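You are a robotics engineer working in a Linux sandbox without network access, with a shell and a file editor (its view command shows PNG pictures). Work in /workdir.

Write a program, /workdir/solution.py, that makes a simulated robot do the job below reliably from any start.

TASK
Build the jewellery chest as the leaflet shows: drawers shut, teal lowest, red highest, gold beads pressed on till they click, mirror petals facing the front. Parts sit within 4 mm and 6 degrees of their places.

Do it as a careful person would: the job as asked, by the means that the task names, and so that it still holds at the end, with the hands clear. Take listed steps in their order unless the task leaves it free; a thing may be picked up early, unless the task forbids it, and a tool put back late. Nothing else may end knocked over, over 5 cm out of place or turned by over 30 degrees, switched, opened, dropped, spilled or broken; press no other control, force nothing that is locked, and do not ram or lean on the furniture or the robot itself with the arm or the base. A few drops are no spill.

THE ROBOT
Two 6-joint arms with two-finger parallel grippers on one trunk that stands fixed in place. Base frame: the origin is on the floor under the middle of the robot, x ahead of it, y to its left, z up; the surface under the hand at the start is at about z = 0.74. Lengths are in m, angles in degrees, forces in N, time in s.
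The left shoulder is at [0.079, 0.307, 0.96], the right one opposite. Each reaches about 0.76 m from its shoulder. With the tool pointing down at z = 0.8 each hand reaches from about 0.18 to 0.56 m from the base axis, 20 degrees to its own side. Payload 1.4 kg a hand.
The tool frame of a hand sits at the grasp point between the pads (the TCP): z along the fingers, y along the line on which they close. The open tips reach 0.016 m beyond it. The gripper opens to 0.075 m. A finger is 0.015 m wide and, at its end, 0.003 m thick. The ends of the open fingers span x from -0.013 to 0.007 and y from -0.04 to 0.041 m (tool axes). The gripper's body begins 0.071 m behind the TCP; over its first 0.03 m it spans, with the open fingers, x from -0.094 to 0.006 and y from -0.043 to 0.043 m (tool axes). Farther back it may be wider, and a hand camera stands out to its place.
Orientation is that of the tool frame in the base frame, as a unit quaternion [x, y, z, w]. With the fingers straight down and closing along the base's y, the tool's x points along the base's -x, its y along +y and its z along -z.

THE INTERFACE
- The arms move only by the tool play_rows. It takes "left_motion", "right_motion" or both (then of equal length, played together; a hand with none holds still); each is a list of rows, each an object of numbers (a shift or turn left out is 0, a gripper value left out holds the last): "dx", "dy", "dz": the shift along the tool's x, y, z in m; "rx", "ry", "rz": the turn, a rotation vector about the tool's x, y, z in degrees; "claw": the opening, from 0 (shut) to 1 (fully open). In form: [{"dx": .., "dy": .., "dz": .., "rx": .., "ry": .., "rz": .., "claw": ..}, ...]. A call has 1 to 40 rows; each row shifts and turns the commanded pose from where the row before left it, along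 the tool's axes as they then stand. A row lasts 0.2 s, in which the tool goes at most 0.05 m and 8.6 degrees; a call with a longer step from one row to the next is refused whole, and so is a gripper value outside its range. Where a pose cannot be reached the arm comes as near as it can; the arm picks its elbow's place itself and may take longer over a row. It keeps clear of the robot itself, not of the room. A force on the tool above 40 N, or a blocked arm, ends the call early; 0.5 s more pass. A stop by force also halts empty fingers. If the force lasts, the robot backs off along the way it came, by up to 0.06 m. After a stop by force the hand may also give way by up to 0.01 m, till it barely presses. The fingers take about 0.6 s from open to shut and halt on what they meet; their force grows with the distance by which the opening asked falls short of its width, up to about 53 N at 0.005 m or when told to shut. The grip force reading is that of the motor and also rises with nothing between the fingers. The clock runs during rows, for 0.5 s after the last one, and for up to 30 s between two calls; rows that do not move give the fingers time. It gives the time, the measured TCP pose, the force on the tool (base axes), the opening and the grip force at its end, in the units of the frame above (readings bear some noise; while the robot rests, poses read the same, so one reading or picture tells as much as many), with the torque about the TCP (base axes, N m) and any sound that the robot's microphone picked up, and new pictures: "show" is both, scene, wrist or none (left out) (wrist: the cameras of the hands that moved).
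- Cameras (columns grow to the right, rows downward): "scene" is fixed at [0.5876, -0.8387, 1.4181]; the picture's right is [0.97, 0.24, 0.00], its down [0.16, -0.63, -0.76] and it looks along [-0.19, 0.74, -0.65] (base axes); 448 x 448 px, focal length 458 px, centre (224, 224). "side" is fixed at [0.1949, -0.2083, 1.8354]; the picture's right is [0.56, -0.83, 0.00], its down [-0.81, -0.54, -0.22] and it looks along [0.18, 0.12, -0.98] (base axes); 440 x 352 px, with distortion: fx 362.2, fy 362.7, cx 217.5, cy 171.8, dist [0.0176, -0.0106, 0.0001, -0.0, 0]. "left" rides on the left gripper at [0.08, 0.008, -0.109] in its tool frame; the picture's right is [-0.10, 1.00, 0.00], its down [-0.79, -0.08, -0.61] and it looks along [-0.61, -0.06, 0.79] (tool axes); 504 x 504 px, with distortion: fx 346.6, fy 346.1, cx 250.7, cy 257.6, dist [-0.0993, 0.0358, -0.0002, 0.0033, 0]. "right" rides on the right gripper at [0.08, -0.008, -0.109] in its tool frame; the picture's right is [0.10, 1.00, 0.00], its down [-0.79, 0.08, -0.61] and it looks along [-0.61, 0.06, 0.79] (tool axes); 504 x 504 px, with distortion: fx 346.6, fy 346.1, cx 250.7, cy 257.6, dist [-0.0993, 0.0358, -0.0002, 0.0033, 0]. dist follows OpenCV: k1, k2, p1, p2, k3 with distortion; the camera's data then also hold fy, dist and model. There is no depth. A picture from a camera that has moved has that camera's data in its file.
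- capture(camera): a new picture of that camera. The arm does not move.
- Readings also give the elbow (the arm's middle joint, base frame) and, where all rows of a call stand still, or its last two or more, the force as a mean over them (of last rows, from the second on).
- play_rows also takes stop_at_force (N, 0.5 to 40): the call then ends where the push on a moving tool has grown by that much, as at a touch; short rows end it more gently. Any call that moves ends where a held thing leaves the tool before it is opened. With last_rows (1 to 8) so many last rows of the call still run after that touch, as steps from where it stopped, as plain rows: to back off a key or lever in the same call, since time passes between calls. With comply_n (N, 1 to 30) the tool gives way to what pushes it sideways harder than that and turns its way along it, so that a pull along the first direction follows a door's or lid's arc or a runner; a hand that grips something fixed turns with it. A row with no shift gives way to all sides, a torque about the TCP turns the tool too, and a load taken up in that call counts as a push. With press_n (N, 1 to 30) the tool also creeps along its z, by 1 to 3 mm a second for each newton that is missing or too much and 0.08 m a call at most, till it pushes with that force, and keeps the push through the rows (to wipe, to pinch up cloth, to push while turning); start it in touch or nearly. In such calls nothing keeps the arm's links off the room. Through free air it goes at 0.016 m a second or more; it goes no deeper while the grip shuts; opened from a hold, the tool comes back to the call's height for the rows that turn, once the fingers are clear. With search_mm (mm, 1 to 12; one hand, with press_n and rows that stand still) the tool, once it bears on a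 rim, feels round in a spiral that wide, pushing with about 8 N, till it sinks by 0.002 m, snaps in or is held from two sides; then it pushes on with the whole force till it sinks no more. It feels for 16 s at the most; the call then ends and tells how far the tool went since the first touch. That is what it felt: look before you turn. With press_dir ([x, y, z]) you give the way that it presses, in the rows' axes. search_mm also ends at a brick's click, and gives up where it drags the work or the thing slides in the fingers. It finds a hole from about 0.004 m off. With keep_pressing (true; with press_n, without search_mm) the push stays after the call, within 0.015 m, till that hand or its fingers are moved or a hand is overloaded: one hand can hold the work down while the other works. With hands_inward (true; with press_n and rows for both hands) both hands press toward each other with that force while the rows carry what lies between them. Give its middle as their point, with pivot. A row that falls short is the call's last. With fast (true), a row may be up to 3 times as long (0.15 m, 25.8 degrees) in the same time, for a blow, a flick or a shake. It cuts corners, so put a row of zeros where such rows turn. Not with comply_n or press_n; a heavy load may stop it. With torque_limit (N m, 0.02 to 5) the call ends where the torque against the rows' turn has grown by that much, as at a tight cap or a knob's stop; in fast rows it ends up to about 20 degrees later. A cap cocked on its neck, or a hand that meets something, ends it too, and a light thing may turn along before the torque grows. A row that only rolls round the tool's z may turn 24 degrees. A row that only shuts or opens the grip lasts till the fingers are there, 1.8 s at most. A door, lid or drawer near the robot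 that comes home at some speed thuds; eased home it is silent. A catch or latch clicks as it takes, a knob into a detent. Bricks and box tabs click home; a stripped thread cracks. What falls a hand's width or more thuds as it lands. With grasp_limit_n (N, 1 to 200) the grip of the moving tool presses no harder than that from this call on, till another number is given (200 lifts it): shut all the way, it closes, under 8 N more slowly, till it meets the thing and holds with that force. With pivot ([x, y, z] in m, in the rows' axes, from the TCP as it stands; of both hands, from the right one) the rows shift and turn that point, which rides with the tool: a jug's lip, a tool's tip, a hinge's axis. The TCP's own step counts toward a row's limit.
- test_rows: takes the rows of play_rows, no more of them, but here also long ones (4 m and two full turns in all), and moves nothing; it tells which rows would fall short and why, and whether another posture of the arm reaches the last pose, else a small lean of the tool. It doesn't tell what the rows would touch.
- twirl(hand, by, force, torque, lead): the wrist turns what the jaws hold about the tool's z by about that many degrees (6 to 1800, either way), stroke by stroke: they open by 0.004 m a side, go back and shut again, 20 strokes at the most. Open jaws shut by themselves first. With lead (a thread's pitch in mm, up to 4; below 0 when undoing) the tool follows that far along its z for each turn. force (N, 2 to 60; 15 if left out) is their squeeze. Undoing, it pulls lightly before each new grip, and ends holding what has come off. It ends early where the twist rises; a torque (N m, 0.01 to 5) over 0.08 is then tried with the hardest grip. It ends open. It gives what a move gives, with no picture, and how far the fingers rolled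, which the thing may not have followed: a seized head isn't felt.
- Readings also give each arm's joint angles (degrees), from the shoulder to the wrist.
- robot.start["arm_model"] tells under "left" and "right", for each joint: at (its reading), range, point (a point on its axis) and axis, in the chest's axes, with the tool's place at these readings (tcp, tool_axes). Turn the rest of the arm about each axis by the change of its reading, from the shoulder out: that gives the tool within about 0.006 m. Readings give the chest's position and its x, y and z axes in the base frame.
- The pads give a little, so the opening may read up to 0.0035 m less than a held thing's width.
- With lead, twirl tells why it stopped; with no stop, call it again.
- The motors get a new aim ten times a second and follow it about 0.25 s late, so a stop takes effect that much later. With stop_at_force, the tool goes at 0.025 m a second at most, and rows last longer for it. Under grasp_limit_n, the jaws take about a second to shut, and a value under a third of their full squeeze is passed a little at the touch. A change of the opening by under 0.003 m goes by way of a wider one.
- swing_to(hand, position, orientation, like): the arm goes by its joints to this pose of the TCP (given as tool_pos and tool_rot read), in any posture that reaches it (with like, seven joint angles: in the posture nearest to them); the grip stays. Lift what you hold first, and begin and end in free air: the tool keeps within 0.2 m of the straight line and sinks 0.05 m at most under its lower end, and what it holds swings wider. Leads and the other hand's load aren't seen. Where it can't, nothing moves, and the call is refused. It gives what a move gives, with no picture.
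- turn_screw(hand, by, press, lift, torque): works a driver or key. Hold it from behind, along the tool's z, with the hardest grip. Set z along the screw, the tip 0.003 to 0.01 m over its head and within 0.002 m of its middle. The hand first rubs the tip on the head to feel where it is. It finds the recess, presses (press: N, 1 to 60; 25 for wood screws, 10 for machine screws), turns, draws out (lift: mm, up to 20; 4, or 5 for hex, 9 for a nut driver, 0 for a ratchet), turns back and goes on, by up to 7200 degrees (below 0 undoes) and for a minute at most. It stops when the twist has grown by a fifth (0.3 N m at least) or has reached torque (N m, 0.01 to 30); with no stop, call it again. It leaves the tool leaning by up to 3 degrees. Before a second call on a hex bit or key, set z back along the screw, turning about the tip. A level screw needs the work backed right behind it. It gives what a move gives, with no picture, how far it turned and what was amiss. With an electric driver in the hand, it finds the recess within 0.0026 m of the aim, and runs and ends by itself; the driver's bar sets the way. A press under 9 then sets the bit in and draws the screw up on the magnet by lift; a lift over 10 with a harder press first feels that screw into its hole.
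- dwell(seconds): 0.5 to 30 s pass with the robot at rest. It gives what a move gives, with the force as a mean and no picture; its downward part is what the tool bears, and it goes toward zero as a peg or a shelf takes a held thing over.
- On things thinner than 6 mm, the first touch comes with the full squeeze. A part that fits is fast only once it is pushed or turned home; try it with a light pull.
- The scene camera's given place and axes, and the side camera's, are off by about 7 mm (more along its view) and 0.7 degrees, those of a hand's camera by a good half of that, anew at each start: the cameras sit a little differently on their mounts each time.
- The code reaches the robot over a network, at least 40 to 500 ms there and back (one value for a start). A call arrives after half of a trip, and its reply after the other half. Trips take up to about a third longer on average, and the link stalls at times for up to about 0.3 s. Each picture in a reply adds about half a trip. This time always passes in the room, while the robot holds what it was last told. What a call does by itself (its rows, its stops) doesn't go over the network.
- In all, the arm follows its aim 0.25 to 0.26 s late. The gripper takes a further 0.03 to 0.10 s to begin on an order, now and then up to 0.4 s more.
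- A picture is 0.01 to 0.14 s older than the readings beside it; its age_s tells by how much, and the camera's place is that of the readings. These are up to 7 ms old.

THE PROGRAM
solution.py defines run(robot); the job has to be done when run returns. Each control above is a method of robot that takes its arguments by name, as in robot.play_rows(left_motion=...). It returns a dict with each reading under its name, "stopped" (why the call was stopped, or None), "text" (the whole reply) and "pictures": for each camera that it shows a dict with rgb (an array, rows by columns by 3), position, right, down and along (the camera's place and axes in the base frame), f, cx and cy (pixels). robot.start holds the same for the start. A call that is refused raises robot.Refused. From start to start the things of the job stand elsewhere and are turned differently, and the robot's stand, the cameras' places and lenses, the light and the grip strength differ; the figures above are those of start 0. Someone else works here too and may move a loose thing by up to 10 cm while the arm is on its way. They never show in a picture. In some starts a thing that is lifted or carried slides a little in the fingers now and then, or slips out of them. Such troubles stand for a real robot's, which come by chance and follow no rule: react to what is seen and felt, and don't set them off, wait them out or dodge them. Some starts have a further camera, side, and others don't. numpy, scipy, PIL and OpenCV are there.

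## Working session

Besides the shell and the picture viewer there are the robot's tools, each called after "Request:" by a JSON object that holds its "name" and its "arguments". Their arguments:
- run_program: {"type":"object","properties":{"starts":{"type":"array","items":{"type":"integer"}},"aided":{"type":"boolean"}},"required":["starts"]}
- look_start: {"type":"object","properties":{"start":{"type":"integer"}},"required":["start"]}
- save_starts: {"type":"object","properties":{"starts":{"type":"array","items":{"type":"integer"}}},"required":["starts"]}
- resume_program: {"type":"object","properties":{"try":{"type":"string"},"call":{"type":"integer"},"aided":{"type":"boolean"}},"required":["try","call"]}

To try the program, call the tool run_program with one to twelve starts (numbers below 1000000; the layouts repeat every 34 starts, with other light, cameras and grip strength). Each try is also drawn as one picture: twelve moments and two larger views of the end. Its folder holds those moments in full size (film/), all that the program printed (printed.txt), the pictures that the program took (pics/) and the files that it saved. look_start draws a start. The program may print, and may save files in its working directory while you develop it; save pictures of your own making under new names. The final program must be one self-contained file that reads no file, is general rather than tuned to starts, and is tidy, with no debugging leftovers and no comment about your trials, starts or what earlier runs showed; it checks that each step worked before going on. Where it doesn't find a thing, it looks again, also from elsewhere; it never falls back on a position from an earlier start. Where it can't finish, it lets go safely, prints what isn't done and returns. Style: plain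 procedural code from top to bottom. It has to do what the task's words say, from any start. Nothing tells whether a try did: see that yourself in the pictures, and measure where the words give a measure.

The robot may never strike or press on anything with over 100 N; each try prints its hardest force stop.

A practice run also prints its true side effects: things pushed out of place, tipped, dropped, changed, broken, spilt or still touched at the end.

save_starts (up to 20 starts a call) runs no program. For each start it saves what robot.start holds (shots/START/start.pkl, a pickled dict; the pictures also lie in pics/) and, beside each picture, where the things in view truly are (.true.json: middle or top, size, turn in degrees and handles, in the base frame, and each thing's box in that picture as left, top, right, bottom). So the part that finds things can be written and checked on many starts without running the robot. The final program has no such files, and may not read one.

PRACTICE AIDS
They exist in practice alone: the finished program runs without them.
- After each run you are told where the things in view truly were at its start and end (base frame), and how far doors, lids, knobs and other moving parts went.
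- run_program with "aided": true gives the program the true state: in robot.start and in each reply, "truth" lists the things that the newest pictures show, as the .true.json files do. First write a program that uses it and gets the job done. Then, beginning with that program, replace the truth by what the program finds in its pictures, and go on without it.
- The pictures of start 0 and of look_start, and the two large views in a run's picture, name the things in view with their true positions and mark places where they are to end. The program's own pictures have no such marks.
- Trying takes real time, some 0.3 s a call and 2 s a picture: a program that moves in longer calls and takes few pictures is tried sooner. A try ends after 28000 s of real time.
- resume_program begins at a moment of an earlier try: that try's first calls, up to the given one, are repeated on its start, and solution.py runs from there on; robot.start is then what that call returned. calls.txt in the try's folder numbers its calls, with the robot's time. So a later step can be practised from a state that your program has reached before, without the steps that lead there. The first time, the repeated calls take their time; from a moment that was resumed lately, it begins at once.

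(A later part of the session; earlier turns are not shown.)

Request:
{"name": "run_program", "arguments": {"starts": [372,375,378,381,384,387,390,393,396,399]}}

```text
start 372: the program ran to its end; ended at 1396 s after 576 calls; force stops 0; side effects: none; picture: runs/049_start372/film.png
truly, at the start (base frame, m): chest side panel middle [0.48, 0.032, 0.816], turned 0.0 degrees; chest side panel middle [0.48, 0.09, 0.816], turned 0.0 degrees; chest back panel middle [0.48, 0.151, 0.816], turned 0.0 degrees; marble chest top middle [0.387, 0.324, 0.759], turned -34.0 degrees; teal chest drawer middle [0.353, -0.265, 0.765], turned -90.0 degrees; purple chest drawer middle [0.483, -0.265, 0.765], turned -90.0 degrees; red chest drawer middle [0.483, -0.395, 0.765], turned -90.0 degrees; tall crest petal middle [0.341, 0.034, 0.791], turned 0.0 degrees; short crest petal middle [0.34, 0.092, 0.779], turned 0.0 degrees; short crest petal middle [0.34, 0.15, 0.779], turned 0.0 degrees; gold drawer bead middle [0.333, -0.349, 0.755], turned -18.0 degrees; gold drawer bead middle [0.345, -0.415, 0.755], turned -90.0 degrees; gold drawer bead middle [0.345, -0.465, 0.755], turned -90.0 degrees; grey project board middle [0.405, -0.1, 0.753], turned -90.0 degrees; marble chest plinth middle [0.453, -0.1, 0.759], turned -90.0 degrees; chest leaflet middle [0.709, -0.116, 0.873], turned -84.0 degrees
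truly, at the end (base frame, m): chest side panel middle [0.456, -0.06, 0.82], turned 0.0 degrees; chest side panel middle [0.456, -0.14, 0.82], turned 180.0 degrees; chest back panel middle [0.491, -0.1, 0.82], turned -90.0 degrees; marble chest top middle [0.457, -0.1, 0.889], turned -90.0 degrees; teal chest drawer middle [0.445, -0.101, 0.787], turned -90.0 degrees; purple chest drawer middle [0.445, -0.101, 0.823], turned -90.0 degrees; red chest drawer middle [0.445, -0.1, 0.859], turned -91.0 degrees; tall crest petal middle [0.473, -0.101, 0.929], turned -90.0 degrees; short crest petal middle [0.473, -0.136, 0.917], turned -88.0 degrees; short crest petal middle [0.473, -0.064, 0.917], turned -90.0 degrees; gold drawer bead middle [0.405, -0.101, 0.823], turned -90.0 degrees; gold drawer bead middle [0.405, -0.1, 0.859], turned -91.0 degrees; gold drawer bead middle [0.404, -0.101, 0.787], turned 90.0 degrees
The chest is built.

start 375: the program ran to its end; ended at 1890 s after 710 calls; force stops 0; side effects: none; picture: runs/049_start375/film.png
truly, at the start (base frame, m): chest side panel middle [0.48, 0.031, 0.816], turned 0.0 degrees; chest side panel middle [0.48, 0.089, 0.816], turned 0.0 degrees; chest back panel middle [0.48, 0.151, 0.816], turned 0.0 degrees; marble chest top middle [0.372, 0.259, 0.759], turned -20.0 degrees; teal chest drawer middle [0.353, -0.265, 0.765], turned -90.0 degrees; purple chest drawer middle [0.483, -0.265, 0.765], turned -90.0 degrees; red chest drawer middle [0.483, -0.395, 0.765], turned -90.0 degrees; tall crest petal middle [0.341, 0.034, 0.791], turned 0.0 degrees; short crest petal middle [0.34, 0.092, 0.779], turned 0.0 degrees; short crest petal middle [0.34, 0.15, 0.779], turned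 0.0 degrees; gold drawer bead middle [0.345, -0.365, 0.755], turned -90.0 degrees; gold drawer bead middle [0.345, -0.415, 0.755], turned -90.0 degrees; gold drawer bead middle [0.345, -0.465, 0.755], turned -90.0 degrees; marble chest plinth middle [0.453, -0.1, 0.759], turned -90.0 degrees; grey project board middle [0.405, -0.1, 0.753], turned -90.0 degrees
truly, at the end (base frame, m): chest side panel middle [0.456, -0.06, 0.82], turned 0.0 degrees; chest side panel middle [0.456, -0.14, 0.82], turned 180.0 degrees; chest back panel middle [0.491, -0.1, 0.82], turned -90.0 degrees; marble chest top middle [0.457, -0.099, 0.889], turned -90.0 degrees; teal chest drawer middle [0.445, -0.1, 0.787], turned -90.0 degrees; purple chest drawer middle [0.445, -0.1, 0.823], turned -90.0 degrees; red chest drawer middle [0.445, -0.1, 0.859], turned -90.0 degrees; tall crest petal middle [0.473, -0.1, 0.929], turned -91.0 degrees; short crest petal middle [0.473, -0.136, 0.917], turned -91.0 degrees; short crest petal middle [0.474, -0.063, 0.917], turned -90.0 degrees; gold drawer bead middle [0.405, -0.1, 0.787], turned 90.0 degrees; gold drawer bead middle [0.404, -0.1, 0.859], turned 90.0 degrees; gold drawer bead middle [0.405, -0.1, 0.823], turned 90.0 degrees
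The chest is built.

start 378: the program ran to its end; ended at 1352 s after 618 calls; force stops 0; side effects: none; picture: runs/049_start378/film.png
truly, at the start (base frame, m): chest side panel middle [0.58, -0.019, 0.816], turned 0.0 degrees; chest side panel middle [0.58, 0.039, 0.816], turned 0.0 degrees; chest back panel middle [0.58, 0.101, 0.816], turned 0.0 degrees; marble chest top middle [0.428, 0.206, 0.759], turned 27.0 degrees; teal chest drawer middle [0.453, -0.315, 0.765], turned -90.0 degrees; purple chest drawer middle [0.583, -0.315, 0.765], turned -90.0 degrees; red chest drawer middle [0.583, -0.445, 0.765], turned -90.0 degrees; tall crest petal middle [0.441, -0.016, 0.791], turned 0.0 degrees; short crest petal middle [0.44, 0.042, 0.779], turned 0.0 degrees; short crest petal middle [0.44, 0.1, 0.779], turned 0.0 degrees; gold drawer bead middle [0.445, -0.415, 0.755], turned -90.0 degrees; gold drawer bead middle [0.445, -0.465, 0.755], turned -90.0 degrees; gold drawer bead middle [0.445, -0.515, 0.755], turned -90.0 degrees
truly, at the end (base frame, m): chest side panel middle [0.556, -0.11, 0.82], turned 0.0 degrees; chest side panel middle [0.556, -0.19, 0.82], turned 180.0 degrees; chest back panel middle [0.591, -0.151, 0.82], turned -90.0 degrees; marble chest top middle [0.558, -0.151, 0.889], turned -90.0 degrees; teal chest drawer middle [0.545, -0.15, 0.787], turned -90.0 degrees; purple chest drawer middle [0.544, -0.15, 0.823], turned -90.0 degrees; red chest drawer middle [0.545, -0.15, 0.859], turned -90.0 degrees; tall crest petal middle [0.573, -0.152, 0.929], turned -90.0 degrees; short crest petal middle [0.574, -0.187, 0.917], turned -90.0 degrees; short crest petal middle [0.574, -0.114, 0.917], turned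 -90.0 degrees; gold drawer bead middle [0.504, -0.15, 0.823], turned 90.0 degrees; gold drawer bead middle [0.505, -0.15, 0.859], turned 90.0 degrees; gold drawer bead middle [0.504, -0.15, 0.787], turned 90.0 degrees
The chest is built.

start 381: the program ran to its end; ended at 1691 s after 687 calls; force stops 0; side effects: none; picture: runs/049_start381/film.png
truly, at the start (base frame, m): chest side panel middle [0.53, 0.081, 0.816], turned 0.0 degrees; chest side panel middle [0.53, 0.139, 0.816], turned 0.0 degrees; chest back panel middle [0.53, 0.201, 0.816], turned 0.0 degrees; marble chest top middle [0.431, 0.351, 0.759], turned -119.0 degrees; teal chest drawer middle [0.403, -0.215, 0.765], turned -90.0 degrees; purple chest drawer middle [0.533, -0.215, 0.765], turned -90.0 degrees; red chest drawer middle [0.533, -0.345, 0.765], turned -90.0 degrees; tall crest petal middle [0.391, 0.084, 0.791], turned 0.0 degrees; short crest petal middle [0.39, 0.142, 0.779], turned 0.0 degrees; short crest petal middle [0.39, 0.2, 0.779], turned 0.0 degrees; gold drawer bead middle [0.407, -0.305, 0.755], turned -28.0 degrees; gold drawer bead middle [0.395, -0.365, 0.755], turned -90.0 degrees; gold drawer bead middle [0.395, -0.415, 0.755], turned -90.0 degrees; grey project board middle [0.455, -0.05, 0.753], turned -90.0 degrees; marble chest plinth middle [0.503, -0.05, 0.759], turned -90.0 degrees; chest leaflet middle [0.749, 0.037, 0.873], turned -90.0 degrees
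truly, at the end (base frame, m): chest side panel middle [0.491, -0.001, 0.82], turned 1.0 degrees; chest side panel middle [0.492, -0.081, 0.82], turned -179.0 degrees; marble chest top middle [0.492, -0.04, 0.889], turned -90.0 degrees; teal chest drawer middle [0.48, -0.04, 0.787], turned -89.0 degrees; purple chest drawer middle [0.48, -0.04, 0.823], turned -89.0 degrees; red chest drawer middle [0.48, -0.041, 0.859], turned -89.0 degrees; tall crest petal middle [0.508, -0.041, 0.929], turned -90.0 degrees; short crest petal middle [0.508, -0.077, 0.917], turned -90.0 degrees; short crest petal middle [0.508, -0.004, 0.917], turned -90.0 degrees; gold drawer bead middle [0.44, -0.041, 0.787], turned 91.0 degrees; gold drawer bead middle [0.44, -0.041, 0.823], turned 91.0 degrees; gold drawer bead middle [0.44, -0.041, 0.859], turned 91.0 degrees
The chest is built.

start 384: the program ran to its end; ended at 1231 s after 575 calls; force stops 0; side effects: none; picture: runs/049_start384/film.png
truly, at the start (base frame, m): chest side panel middle [0.58, 0.131, 0.816], turned 0.0 degrees; chest side panel middle [0.58, 0.189, 0.816], turned 0.0 degrees; chest back panel middle [0.58, 0.251, 0.816], turned 0.0 degrees; marble chest top middle [0.545, 0.364, 0.759], turned -104.0 degrees; teal chest drawer middle [0.453, -0.165, 0.765], turned -90.0 degrees; purple chest drawer middle [0.583, -0.165, 0.765], turned -90.0 degrees; red chest drawer middle [0.583, -0.295, 0.765], turned -90.0 degrees; tall crest petal middle [0.441, 0.134, 0.791], turned 0.0 degrees; short crest petal middle [0.44, 0.192, 0.779], turned 0.0 degrees; short crest petal middle [0.44, 0.25, 0.779], turned 0.0 degrees; gold drawer bead middle [0.445, -0.265, 0.755], turned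 -90.0 degrees; gold drawer bead middle [0.455, -0.309, 0.755], turned -70.0 degrees; gold drawer bead middle [0.445, -0.365, 0.755], turned -90.0 degrees; grey project board middle [0.505, 0.0, 0.753], turned -90.0 degrees; marble chest plinth middle [0.553, 0.0, 0.759], turned -90.0 degrees
truly, at the end (base frame, m): chest side panel middle [0.556, 0.04, 0.82], turned 0.0 degrees; chest side panel middle [0.556, -0.04, 0.82], turned 180.0 degrees; chest back panel middle [0.591, 0.0, 0.82], turned -90.0 degrees; marble chest top middle [0.557, 0.0, 0.889], turned -90.0 degrees; teal chest drawer middle [0.545, 0.0, 0.787], turned -90.0 degrees; purple chest drawer middle [0.545, 0.0, 0.823], turned -90.0 degrees; red chest drawer middle [0.545, -0.001, 0.859], turned -90.0 degrees; tall crest petal middle [0.572, -0.001, 0.929], turned -90.0 degrees; short crest petal middle [0.572, -0.037, 0.917], turned -90.0 degrees; short crest petal middle [0.573, 0.036, 0.917], turned -90.0 degrees; gold drawer bead middle [0.504, 0.0, 0.823], turned 90.0 degrees
The chest is built.

start 387: the program ran to its end; ended at 1350 s after 635 calls; force stops 0; side effects: none; picture: runs/049_start387/film.png
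truly, at the start (base frame, m): chest side panel middle [0.53, 0.081, 0.816], turned 0.0 degrees; chest side panel middle [0.53, 0.139, 0.816], turned 0.0 degrees; chest back panel middle [0.53, 0.201, 0.816], turned 0.0 degrees; marble chest top middle [0.478, 0.347, 0.759], turned -25.0 degrees; teal chest drawer middle [0.403, -0.215, 0.765], turned -90.0 degrees; purple chest drawer middle [0.533, -0.215, 0.765], turned -90.0 degrees; red chest drawer middle [0.533, -0.345, 0.765], turned -90.0 degrees; tall crest petal middle [0.391, 0.084, 0.791], turned 0.0 degrees; short crest petal middle [0.39, 0.142, 0.779], turned 0.0 degrees; short crest petal middle [0.39, 0.2, 0.779], turned 0.0 degrees; gold drawer bead middle [0.415, -0.296, 0.755], turned 150.0 degrees; gold drawer bead middle [0.395, -0.365, 0.755], turned -90.0 degrees; gold drawer bead middle [0.395, -0.415, 0.755], turned -90.0 degrees; grey project board middle [0.455, -0.05, 0.753], turned -90.0 degrees; marble chest plinth middle [0.503, -0.05, 0.759], turned -90.0 degrees
truly, at the end (base frame, m): chest side panel middle [0.491, -0.002, 0.82], turned 1.0 degrees; chest side panel middle [0.492, -0.082, 0.82], turned -180.0 degrees; chest back panel middle [0.526, -0.042, 0.82], turned 91.0 degrees; marble chest top middle [0.492, -0.042, 0.889], turned -90.0 degrees; teal chest drawer middle [0.48, -0.042, 0.787], turned -89.0 degrees; purple chest drawer middle [0.48, -0.041, 0.823], turned -89.0 degrees; red chest drawer middle [0.48, -0.042, 0.859], turned -89.0 degrees; tall crest petal middle [0.508, -0.043, 0.929], turned -90.0 degrees; short crest petal middle [0.508, -0.078, 0.917], turned -89.0 degrees; short crest petal middle [0.508, -0.006, 0.917], turned -89.0 degrees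; gold drawer bead middle [0.44, -0.042, 0.823], turned 91.0 degrees; gold drawer bead middle [0.44, -0.042, 0.787], turned 91.0 degrees; gold drawer bead middle [0.44, -0.042, 0.859], turned -89.0 degrees
The chest is built.

start 390: the program ran to its end; ended at 2047 s after 832 calls; force stops 0; side effects: none; picture: runs/049_start390/film.png
truly, at the start (base frame, m): chest side panel middle [0.53, 0.081, 0.816], turned 0.0 degrees; chest side panel middle [0.53, 0.139, 0.816], turned 0.0 degrees; chest back panel middle [0.53, 0.201, 0.816], turned 0.0 degrees; marble chest top middle [0.456, 0.369, 0.759], turned -107.0 degrees; teal chest drawer middle [0.403, -0.215, 0.765], turned -90.0 degrees; purple chest drawer middle [0.533, -0.215, 0.765], turned -90.0 degrees; red chest drawer middle [0.533, -0.345, 0.765], turned -90.0 degrees; tall crest petal middle [0.391, 0.084, 0.791], turned 0.0 degrees; short crest petal middle [0.39, 0.142, 0.779], turned 0.0 degrees; short crest petal middle [0.39, 0.2, 0.779], turned 0.0 degrees; gold drawer bead middle [0.407, -0.309, 0.755], turned -159.0 degrees; gold drawer bead middle [0.395, -0.365, 0.755], turned -90.0 degrees; gold drawer bead middle [0.395, -0.415, 0.755], turned -90.0 degrees; grey project board middle [0.455, -0.05, 0.753], turned -90.0 degrees; marble chest plinth middle [0.503, -0.05, 0.759], turned -90.0 degrees
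truly, at the end (base frame, m): chest side panel middle [0.584, -0.009, 0.826], turned 0.0 degrees; chest side panel middle [0.584, -0.089, 0.826], turned 180.0 degrees; chest back panel middle [0.619, -0.049, 0.821], turned -90.0 degrees; marble chest top middle [0.596, -0.049, 0.894], turned -90.0 degrees; teal chest drawer middle [0.569, -0.05, 0.795], turned -90.0 degrees; purple chest drawer middle [0.568, -0.049, 0.831], turned -89.0 degrees; red chest drawer middle [0.579, -0.05, 0.866], turned -90.0 degrees; tall crest petal middle [0.391, 0.084, 0.791], turned 0.0 degrees; short crest petal middle [0.39, 0.142, 0.779], turned 0.0 degrees; short crest petal middle [0.39, 0.2, 0.779], turned 0.0 degrees; gold drawer bead middle [0.407, -0.309, 0.755], turned -159.0 degrees; gold drawer bead middle [0.395, -0.365, 0.755], turned -90.0 degrees; gold drawer bead middle [0.469, -0.293, 0.755], turned -145.0 degrees
Not done: first bead, second bead, third bead, first short petal, second short petal, tall petal

start 393: the program ran to its end; ended at 1256 s after 548 calls; force stops 0; side effects: none; picture: runs/049_start393/film.png
truly, at the start (base frame, m): chest side panel middle [0.48, -0.019, 0.816], turned 0.0 degrees; chest side panel middle [0.48, 0.039, 0.816], turned 0.0 degrees; chest back panel middle [0.48, 0.101, 0.816], turned 0.0 degrees; marble chest top middle [0.531, 0.2, 0.759], turned 179.0 degrees; teal chest drawer middle [0.353, -0.315, 0.765], turned -90.0 degrees; purple chest drawer middle [0.483, -0.315, 0.765], turned -90.0 degrees; red chest drawer middle [0.483, -0.445, 0.765], turned -90.0 degrees; tall crest petal middle [0.341, -0.016, 0.791], turned 0.0 degrees; short crest petal middle [0.34, 0.042, 0.779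], turned 0.0 degrees; short crest petal middle [0.34, 0.1, 0.779], turned 0.0 degrees; gold drawer bead middle [0.345, -0.415, 0.755], turned -90.0 degrees; gold drawer bead middle [0.345, -0.465, 0.755], turned -90.0 degrees; gold drawer bead middle [0.365, -0.522, 0.755], turned 151.0 degrees; marble chest plinth middle [0.453, -0.15, 0.759], turned -90.0 degrees; grey project board middle [0.405, -0.15, 0.753], turned -90.0 degrees; chest leaflet middle [0.722, -0.161, 0.873], turned -96.0 degrees
truly, at the end (base frame, m): chest side panel middle [0.456, -0.11, 0.82], turned 0.0 degrees; chest side panel middle [0.456, -0.19, 0.82], turned -180.0 degrees; chest back panel middle [0.491, -0.15, 0.82], turned 90.0 degrees; marble chest top middle [0.457, -0.15, 0.889], turned -90.0 degrees; teal chest drawer middle [0.444, -0.15, 0.787], turned -90.0 degrees; purple chest drawer middle [0.445, -0.15, 0.823], turned -90.0 degrees; red chest drawer middle [0.445, -0.15, 0.859], turned -90.0 degrees; tall crest petal middle [0.473, -0.15, 0.929], turned -90.0 degrees; short crest petal middle [0.473, -0.186, 0.917], turned -90.0 degrees; short crest petal middle [0.473, -0.113, 0.917], turned -90.0 degrees; gold drawer bead middle [0.405, -0.15, 0.859], turned -90.0 degrees; gold drawer bead middle [0.404, -0.15, 0.823], turned -90.0 degrees; gold drawer bead middle [0.404, -0.15, 0.787], turned -90.0 degrees; marble chest plinth middle [0.454, -0.15, 0.759], turned -90.0 degrees; grey project board middle [0.405, -0.15, 0.753], turned -90.0 degrees
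The chest is built.

start 396: the program ran to its end; ended at 1591 s after 675 calls; force stops 0; side effects: none; picture: runs/049_start396/film.png
truly, at the start (base frame, m): chest side panel middle [0.53, 0.132, 0.816], turned 0.0 degrees; chest side panel middle [0.53, 0.19, 0.816], turned 0.0 degrees; chest back panel middle [0.53, 0.251, 0.816], turned 0.0 degrees; marble chest top middle [0.538, 0.338, 0.759], turned -66.0 degrees; teal chest drawer middle [0.403, -0.165, 0.765], turned -90.0 degrees; purple chest drawer middle [0.533, -0.165, 0.765], turned -90.0 degrees; red chest drawer middle [0.533, -0.295, 0.765], turned -90.0 degrees; tall crest petal middle [0.391, 0.134, 0.791], turned 0.0 degrees; short crest petal middle [0.39, 0.192, 0.779], turned 0.0 degrees; short crest petal middle [0.39, 0.25, 0.779], turned 0.0 degrees; gold drawer bead middle [0.395, -0.265, 0.755], turned -90.0 degrees; gold drawer bead middle [0.395, -0.315, 0.755], turned -90.0 degrees; gold drawer bead middle [0.395, -0.365, 0.755], turned -90.0 degrees; grey project board middle [0.455, 0.0, 0.753], turned -90.0 degrees; marble chest plinth middle [0.503, 0.0, 0.759], turned -90.0 degrees
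truly, at the end (base frame, m): chest side panel middle [0.506, 0.04, 0.82], turned 0.0 degrees; chest side panel middle [0.506, -0.041, 0.82], turned -180.0 degrees; chest back panel middle [0.541, -0.001, 0.82], turned 90.0 degrees; marble chest top middle [0.507, -0.001, 0.889], turned -89.0 degrees; teal chest drawer middle [0.495, 0.0, 0.787], turned -90.0 degrees; purple chest drawer middle [0.496, -0.001, 0.823], turned -90.0 degrees; red chest drawer middle [0.496, 0.0, 0.859], turned -90.0 degrees; tall crest petal middle [0.523, -0.001, 0.929], turned -89.0 degrees; short crest petal middle [0.524, -0.037, 0.917], turned -89.0 degrees; short crest petal middle [0.523, 0.036, 0.917], turned -89.0 degrees; gold drawer bead middle [0.455, 0.0, 0.787], turned 90.0 degrees; gold drawer bead middle [0.455, 0.0, 0.859], turned 90.0 degrees; gold drawer bead middle [0.455, -0.001, 0.823], turned 90.0 degrees
The chest is built.

start 399: the program ran to its end; ended at 1449 s after 618 calls; force stops 0; side effects: none; picture: runs/049_start399/film.png
truly, at the start (base frame, m): chest side panel middle [0.53, 0.131, 0.816], turned 0.0 degrees; chest side panel middle [0.53, 0.189, 0.816], turned 0.0 degrees; chest back panel middle [0.53, 0.251, 0.816], turned 0.0 degrees; marble chest top middle [0.467, 0.41, 0.759], turned -37.0 degrees; teal chest drawer middle [0.403, -0.165, 0.765], turned -90.0 degrees; purple chest drawer middle [0.533, -0.165, 0.765], turned -90.0 degrees; red chest drawer middle [0.533, -0.295, 0.765], turned -90.0 degrees; tall crest petal middle [0.391, 0.134, 0.791], turned 0.0 degrees; short crest petal middle [0.39, 0.192, 0.779], turned 0.0 degrees; short crest petal middle [0.39, 0.25, 0.779], turned 0.0 degrees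; gold drawer bead middle [0.395, -0.265, 0.755], turned -90.0 degrees; gold drawer bead middle [0.395, -0.315, 0.755], turned -90.0 degrees; gold drawer bead middle [0.399, -0.382, 0.755], turned 11.0 degrees; grey project board middle [0.455, 0.0, 0.753], turned -90.0 degrees; marble chest plinth middle [0.503, 0.0, 0.759], turned -90.0 degrees
truly, at the end (base frame, m): chest side panel middle [0.506, 0.039, 0.82], turned 0.0 degrees; chest side panel middle [0.506, -0.041, 0.82], turned 180.0 degrees; chest back panel middle [0.541, -0.001, 0.82], turned -90.0 degrees; marble chest top middle [0.507, -0.001, 0.889], turned -89.0 degrees; teal chest drawer middle [0.495, -0.002, 0.787], turned -90.0 degrees; purple chest drawer middle [0.495, -0.001, 0.823], turned -90.0 degrees; red chest drawer middle [0.495, -0.002, 0.859], turned -90.0 degrees; tall crest petal middle [0.523, -0.002, 0.929], turned -88.0 degrees; short crest petal middle [0.523, -0.037, 0.917], turned -89.0 degrees; short crest petal middle [0.523, 0.036, 0.917], turned -89.0 degrees; gold drawer bead middle [0.455, -0.001, 0.823], turned -90.0 degrees; gold drawer bead middle [0.455, -0.002, 0.859], turned 90.0 degrees; gold drawer bead middle [0.455, -0.002, 0.787], turned 90.0 degrees
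The chest is built.
```

```bash
cd /workdir; head -5 runs/049_start390/calls.txt | cut -c1-200; ls runs/049_start390 runs/049_start390/film; for d in runs/049_start*; do echo $d $(grep -c -i snap $d/calls.txt) $(grep -c -i thud $d/calls.txt) $(grep -c -i "left the\|slip\|stopped" $d/calls.txt); done; python - <<'E'
import glob,cv2,numpy as np
rows=[]
for s in (372,375,378,381,384,387,393,396,399,390):
    fs=sorted(glob.glob(f'runs/049_start{s}/pics/*.png'),key=lambda f:int(f.split('/')[-1].split('_')[0]))
    im=cv2.resize(cv2.imread(fs[-1]),(400,400)); cv2.putText(im,f'{s} '+fs[-1].split('/')[-1],(5,390),0,0.6,(0,255,255),2)
    g=sorted(glob.glob(f'runs/049_start{s}/film/*.png'))[-1]
    rows.append(np.vstack([im,cv2.resize(cv2.imread(g),(400,400))]))
cv2.imwrite('tmp/end049.png',np.vstack([np.hstack(rows[:5]),np.hstack(rows[5:])]))
E
```

```text
1 1.1 s swing_to
2 2.3 s swing_to
3 5.3 s play_rows
4 8.2 s play_rows
5 8.5 s capture
runs/049_start390:
calls.txt
film
film.png
pics
printed.txt
solution.py

runs/049_start390/film:
00_0s.png
01_53s.png
02_105s.png
03_176s.png
04_280s.png
05_444s.png
06_699s.png
07_864s.png
08_1109s.png
09_1370s.png
10_1710s.png
11_2047s.png
runs/049_start372 0 0 0
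runs/049_start375 0 0 0
runs/049_start378 0 0 0
runs/049_start381 0 0 0
runs/049_start384 0 0 0
runs/049_start387 0 0 0
runs/049_start390 0 0 0
runs/049_start393 0 0 0
runs/049_start396 0 0 0
runs/049_start399 0 0 0
```

View /workdir/runs/049_start390/film.png

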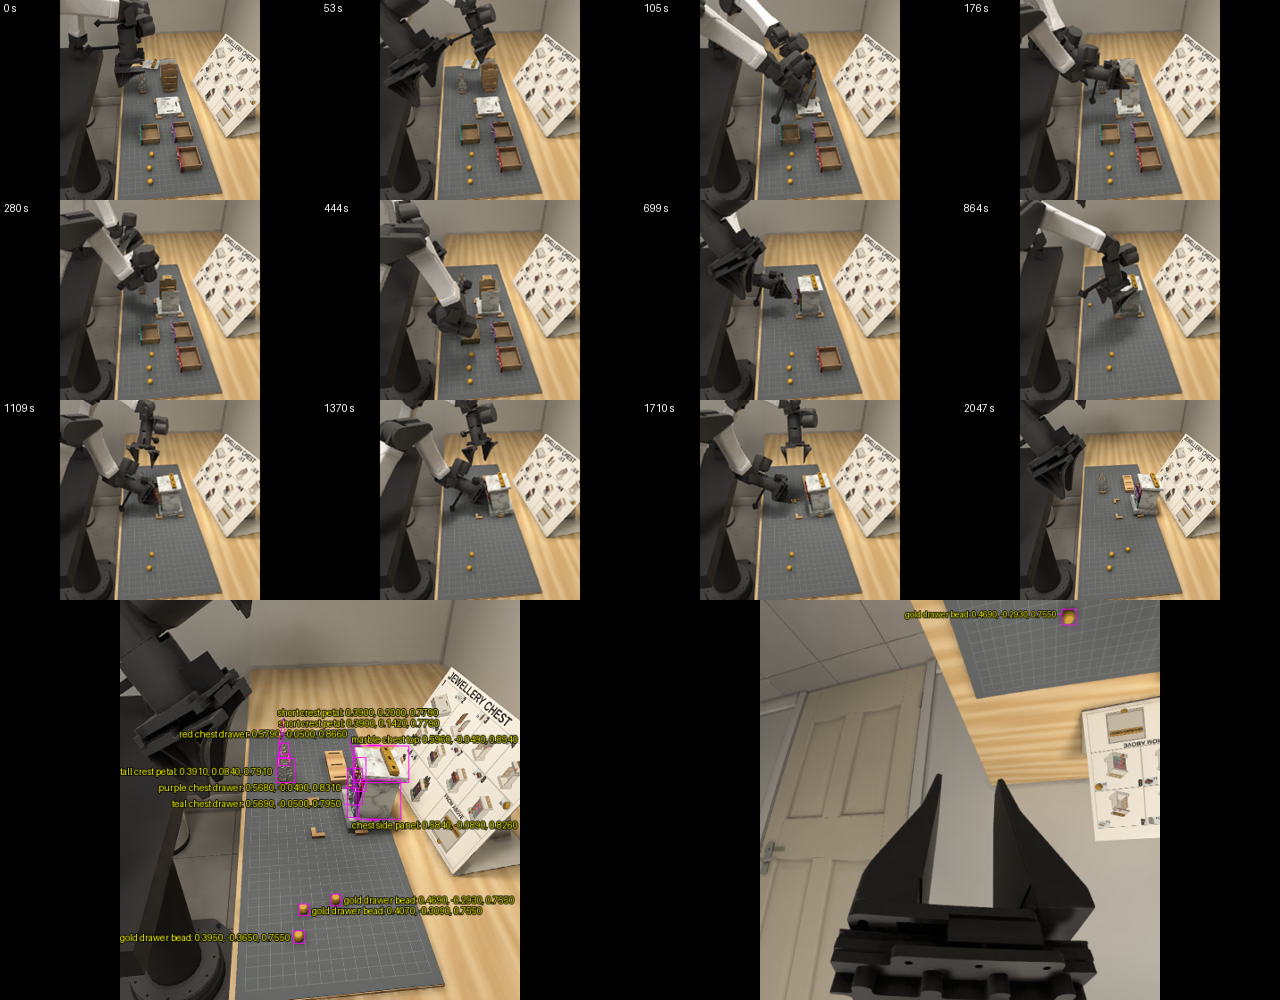

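View /workdir/tmp/end049.png

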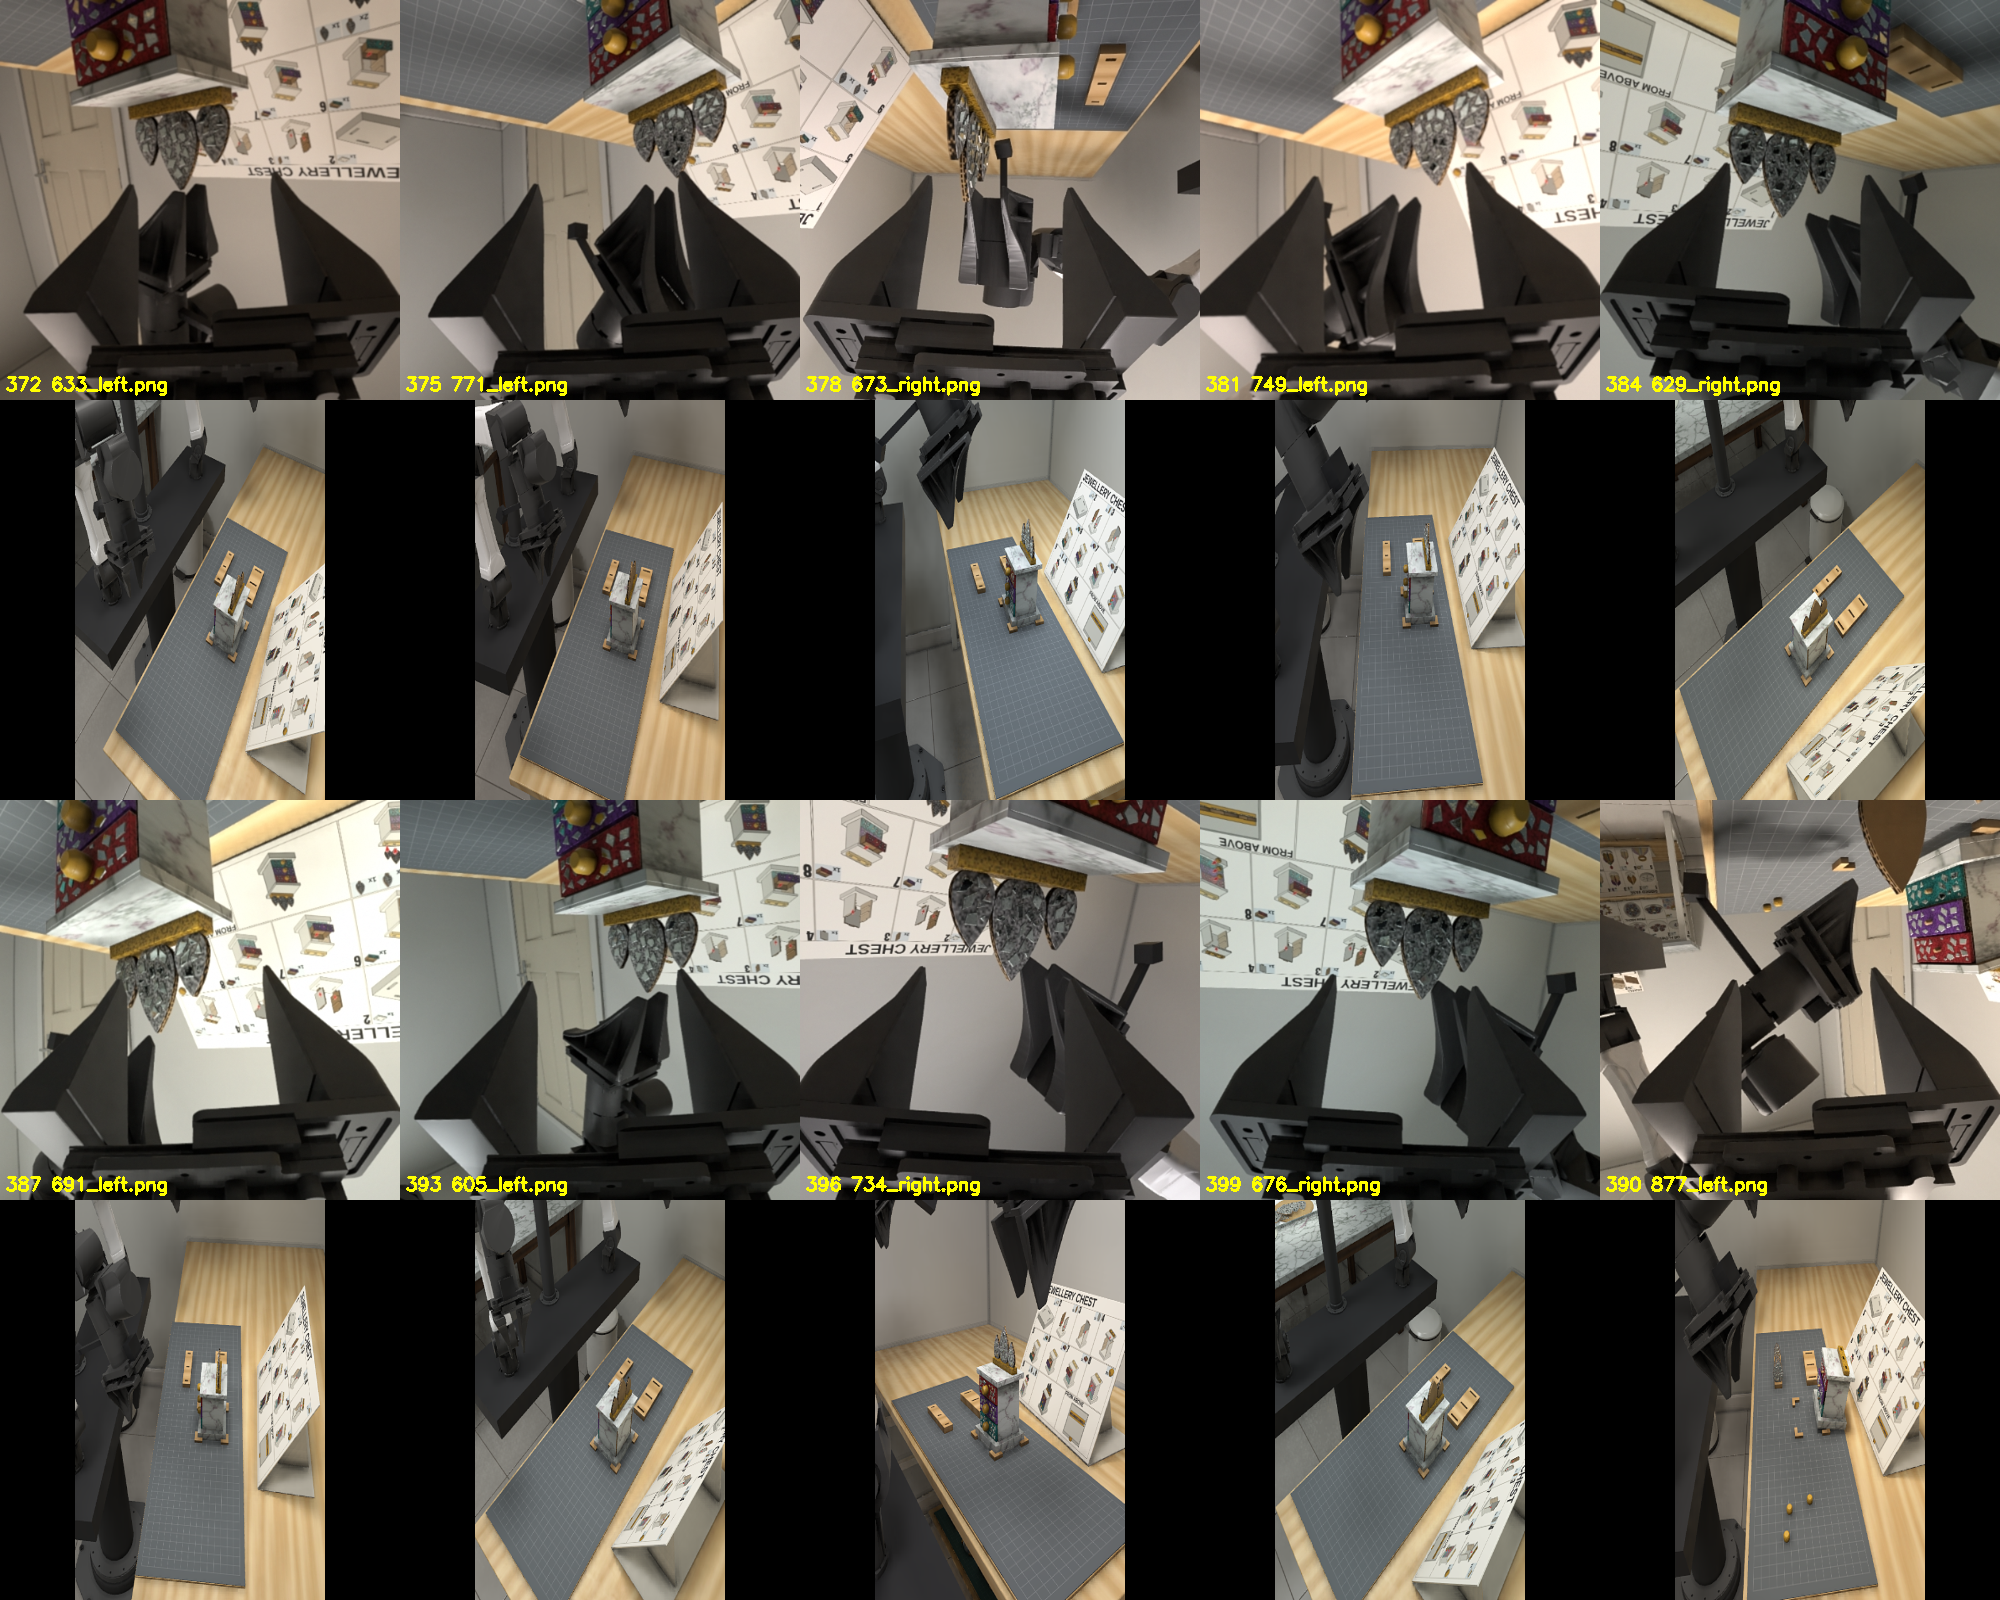

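```bash
cd /workdir; cmp solution.py runs/049_start372/solution.py && echo same; python - <<'E'
import glob,cv2,numpy as np
def sheet(s,sel,out,n=6,px=330):
    fs=sorted(glob.glob(f'runs/049_start{s}/pics/*.png'),key=lambda f:int(f.split('/')[-1].split('_')[0]))
    print(s,len(fs)); ims=[]
    for f in fs[sel]:
        im=cv2.resize(cv2.imread(f),(px,px)); cv2.putText(im,f.split('/')[-1],(5,px-8),0,0.55,(0,255,255),2); ims.append(im)
    ims+=[0*ims[0]]*(-len(ims)%n)
    cv2.imwrite(out,np.vstack([np.hstack(ims[i:i+n]) for i in range(0,len(ims),n)]))
sheet(384,slice(-30,-6),'tmp/b384.png')
for d in sorted(glob.glob('runs/049_start*')): print(d,len(glob.glob(d+'/pics/*.png')),[f.split('/')[-1] for f in sorted(glob.glob(d+'/pics/*scene.png'))])
E
```

```text
same
384 94
runs/049_start372 90 ['000_scene.png']
runs/049_start375 113 ['000_scene.png']
runs/049_start378 96 ['000_scene.png']
runs/049_start381 104 ['000_scene.png']
runs/049_start384 94 ['000_scene.png']
runs/049_start387 100 ['000_scene.png']
runs/049_start390 159 ['000_scene.png']
runs/049_start393 87 ['000_scene.png']
runs/049_start396 102 ['000_scene.png']
runs/049_start399 94 ['000_scene.png']
```

View /workdir/tmp/b384.png

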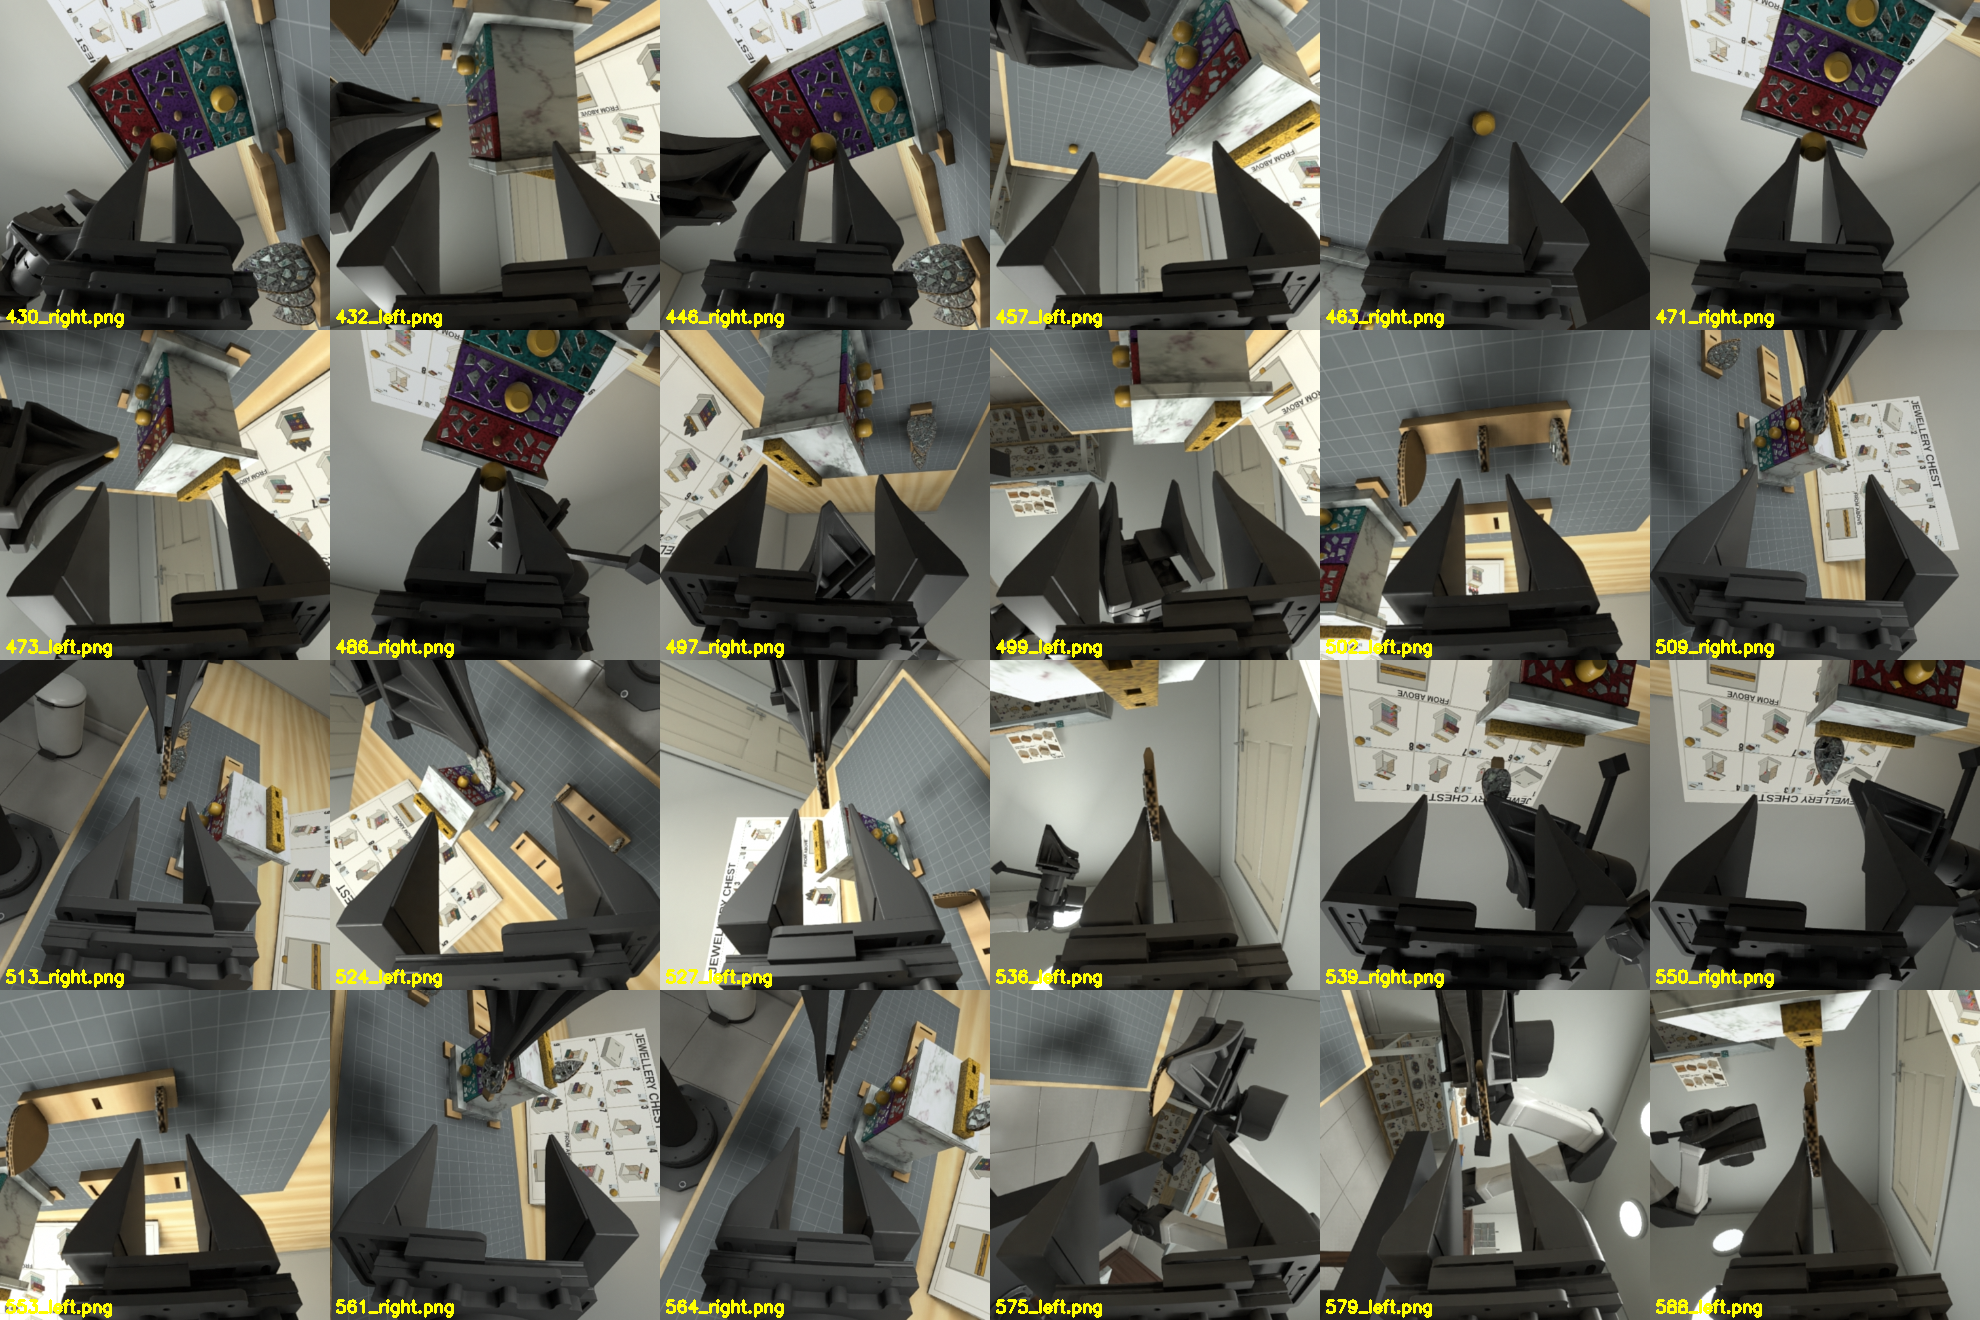

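```bash
cd /workdir && python - <<'E'
import glob,cv2,numpy as np
def tiles(s,sel,px):
    fs=sorted(glob.glob(f'runs/049_start{s}/pics/*.png'),key=lambda f:int(f.split('/')[-1].split('_')[0])); ims=[]
    for f in fs[sel]:
        im=cv2.resize(cv2.imread(f)[:360],(px,px*360//504),interpolation=cv2.INTER_AREA); cv2.putText(im,f'{s}/'+f.split('/')[-1][:5],(3,im.shape[0]-5),0,0.42,(0,255,255),1); ims.append(im)
    return ims
def sheet(ims,out,n):
    ims+=[0*ims[0]]*(-len(ims)%n)
    cv2.imwrite(out,np.vstack([np.hstack(ims[i:i+n]) for i in range(0,len(ims),n)]))
sheet(tiles(390,slice(52,101),280),'tmp/s390.png',7)
sheet(tiles(375,slice(8,None),180),'tmp/s375.png',11)
sheet(tiles(381,slice(8,None),165)+tiles(396,slice(8,None),165),'tmp/s381.png',12)
E
```

```text
(no output)
```

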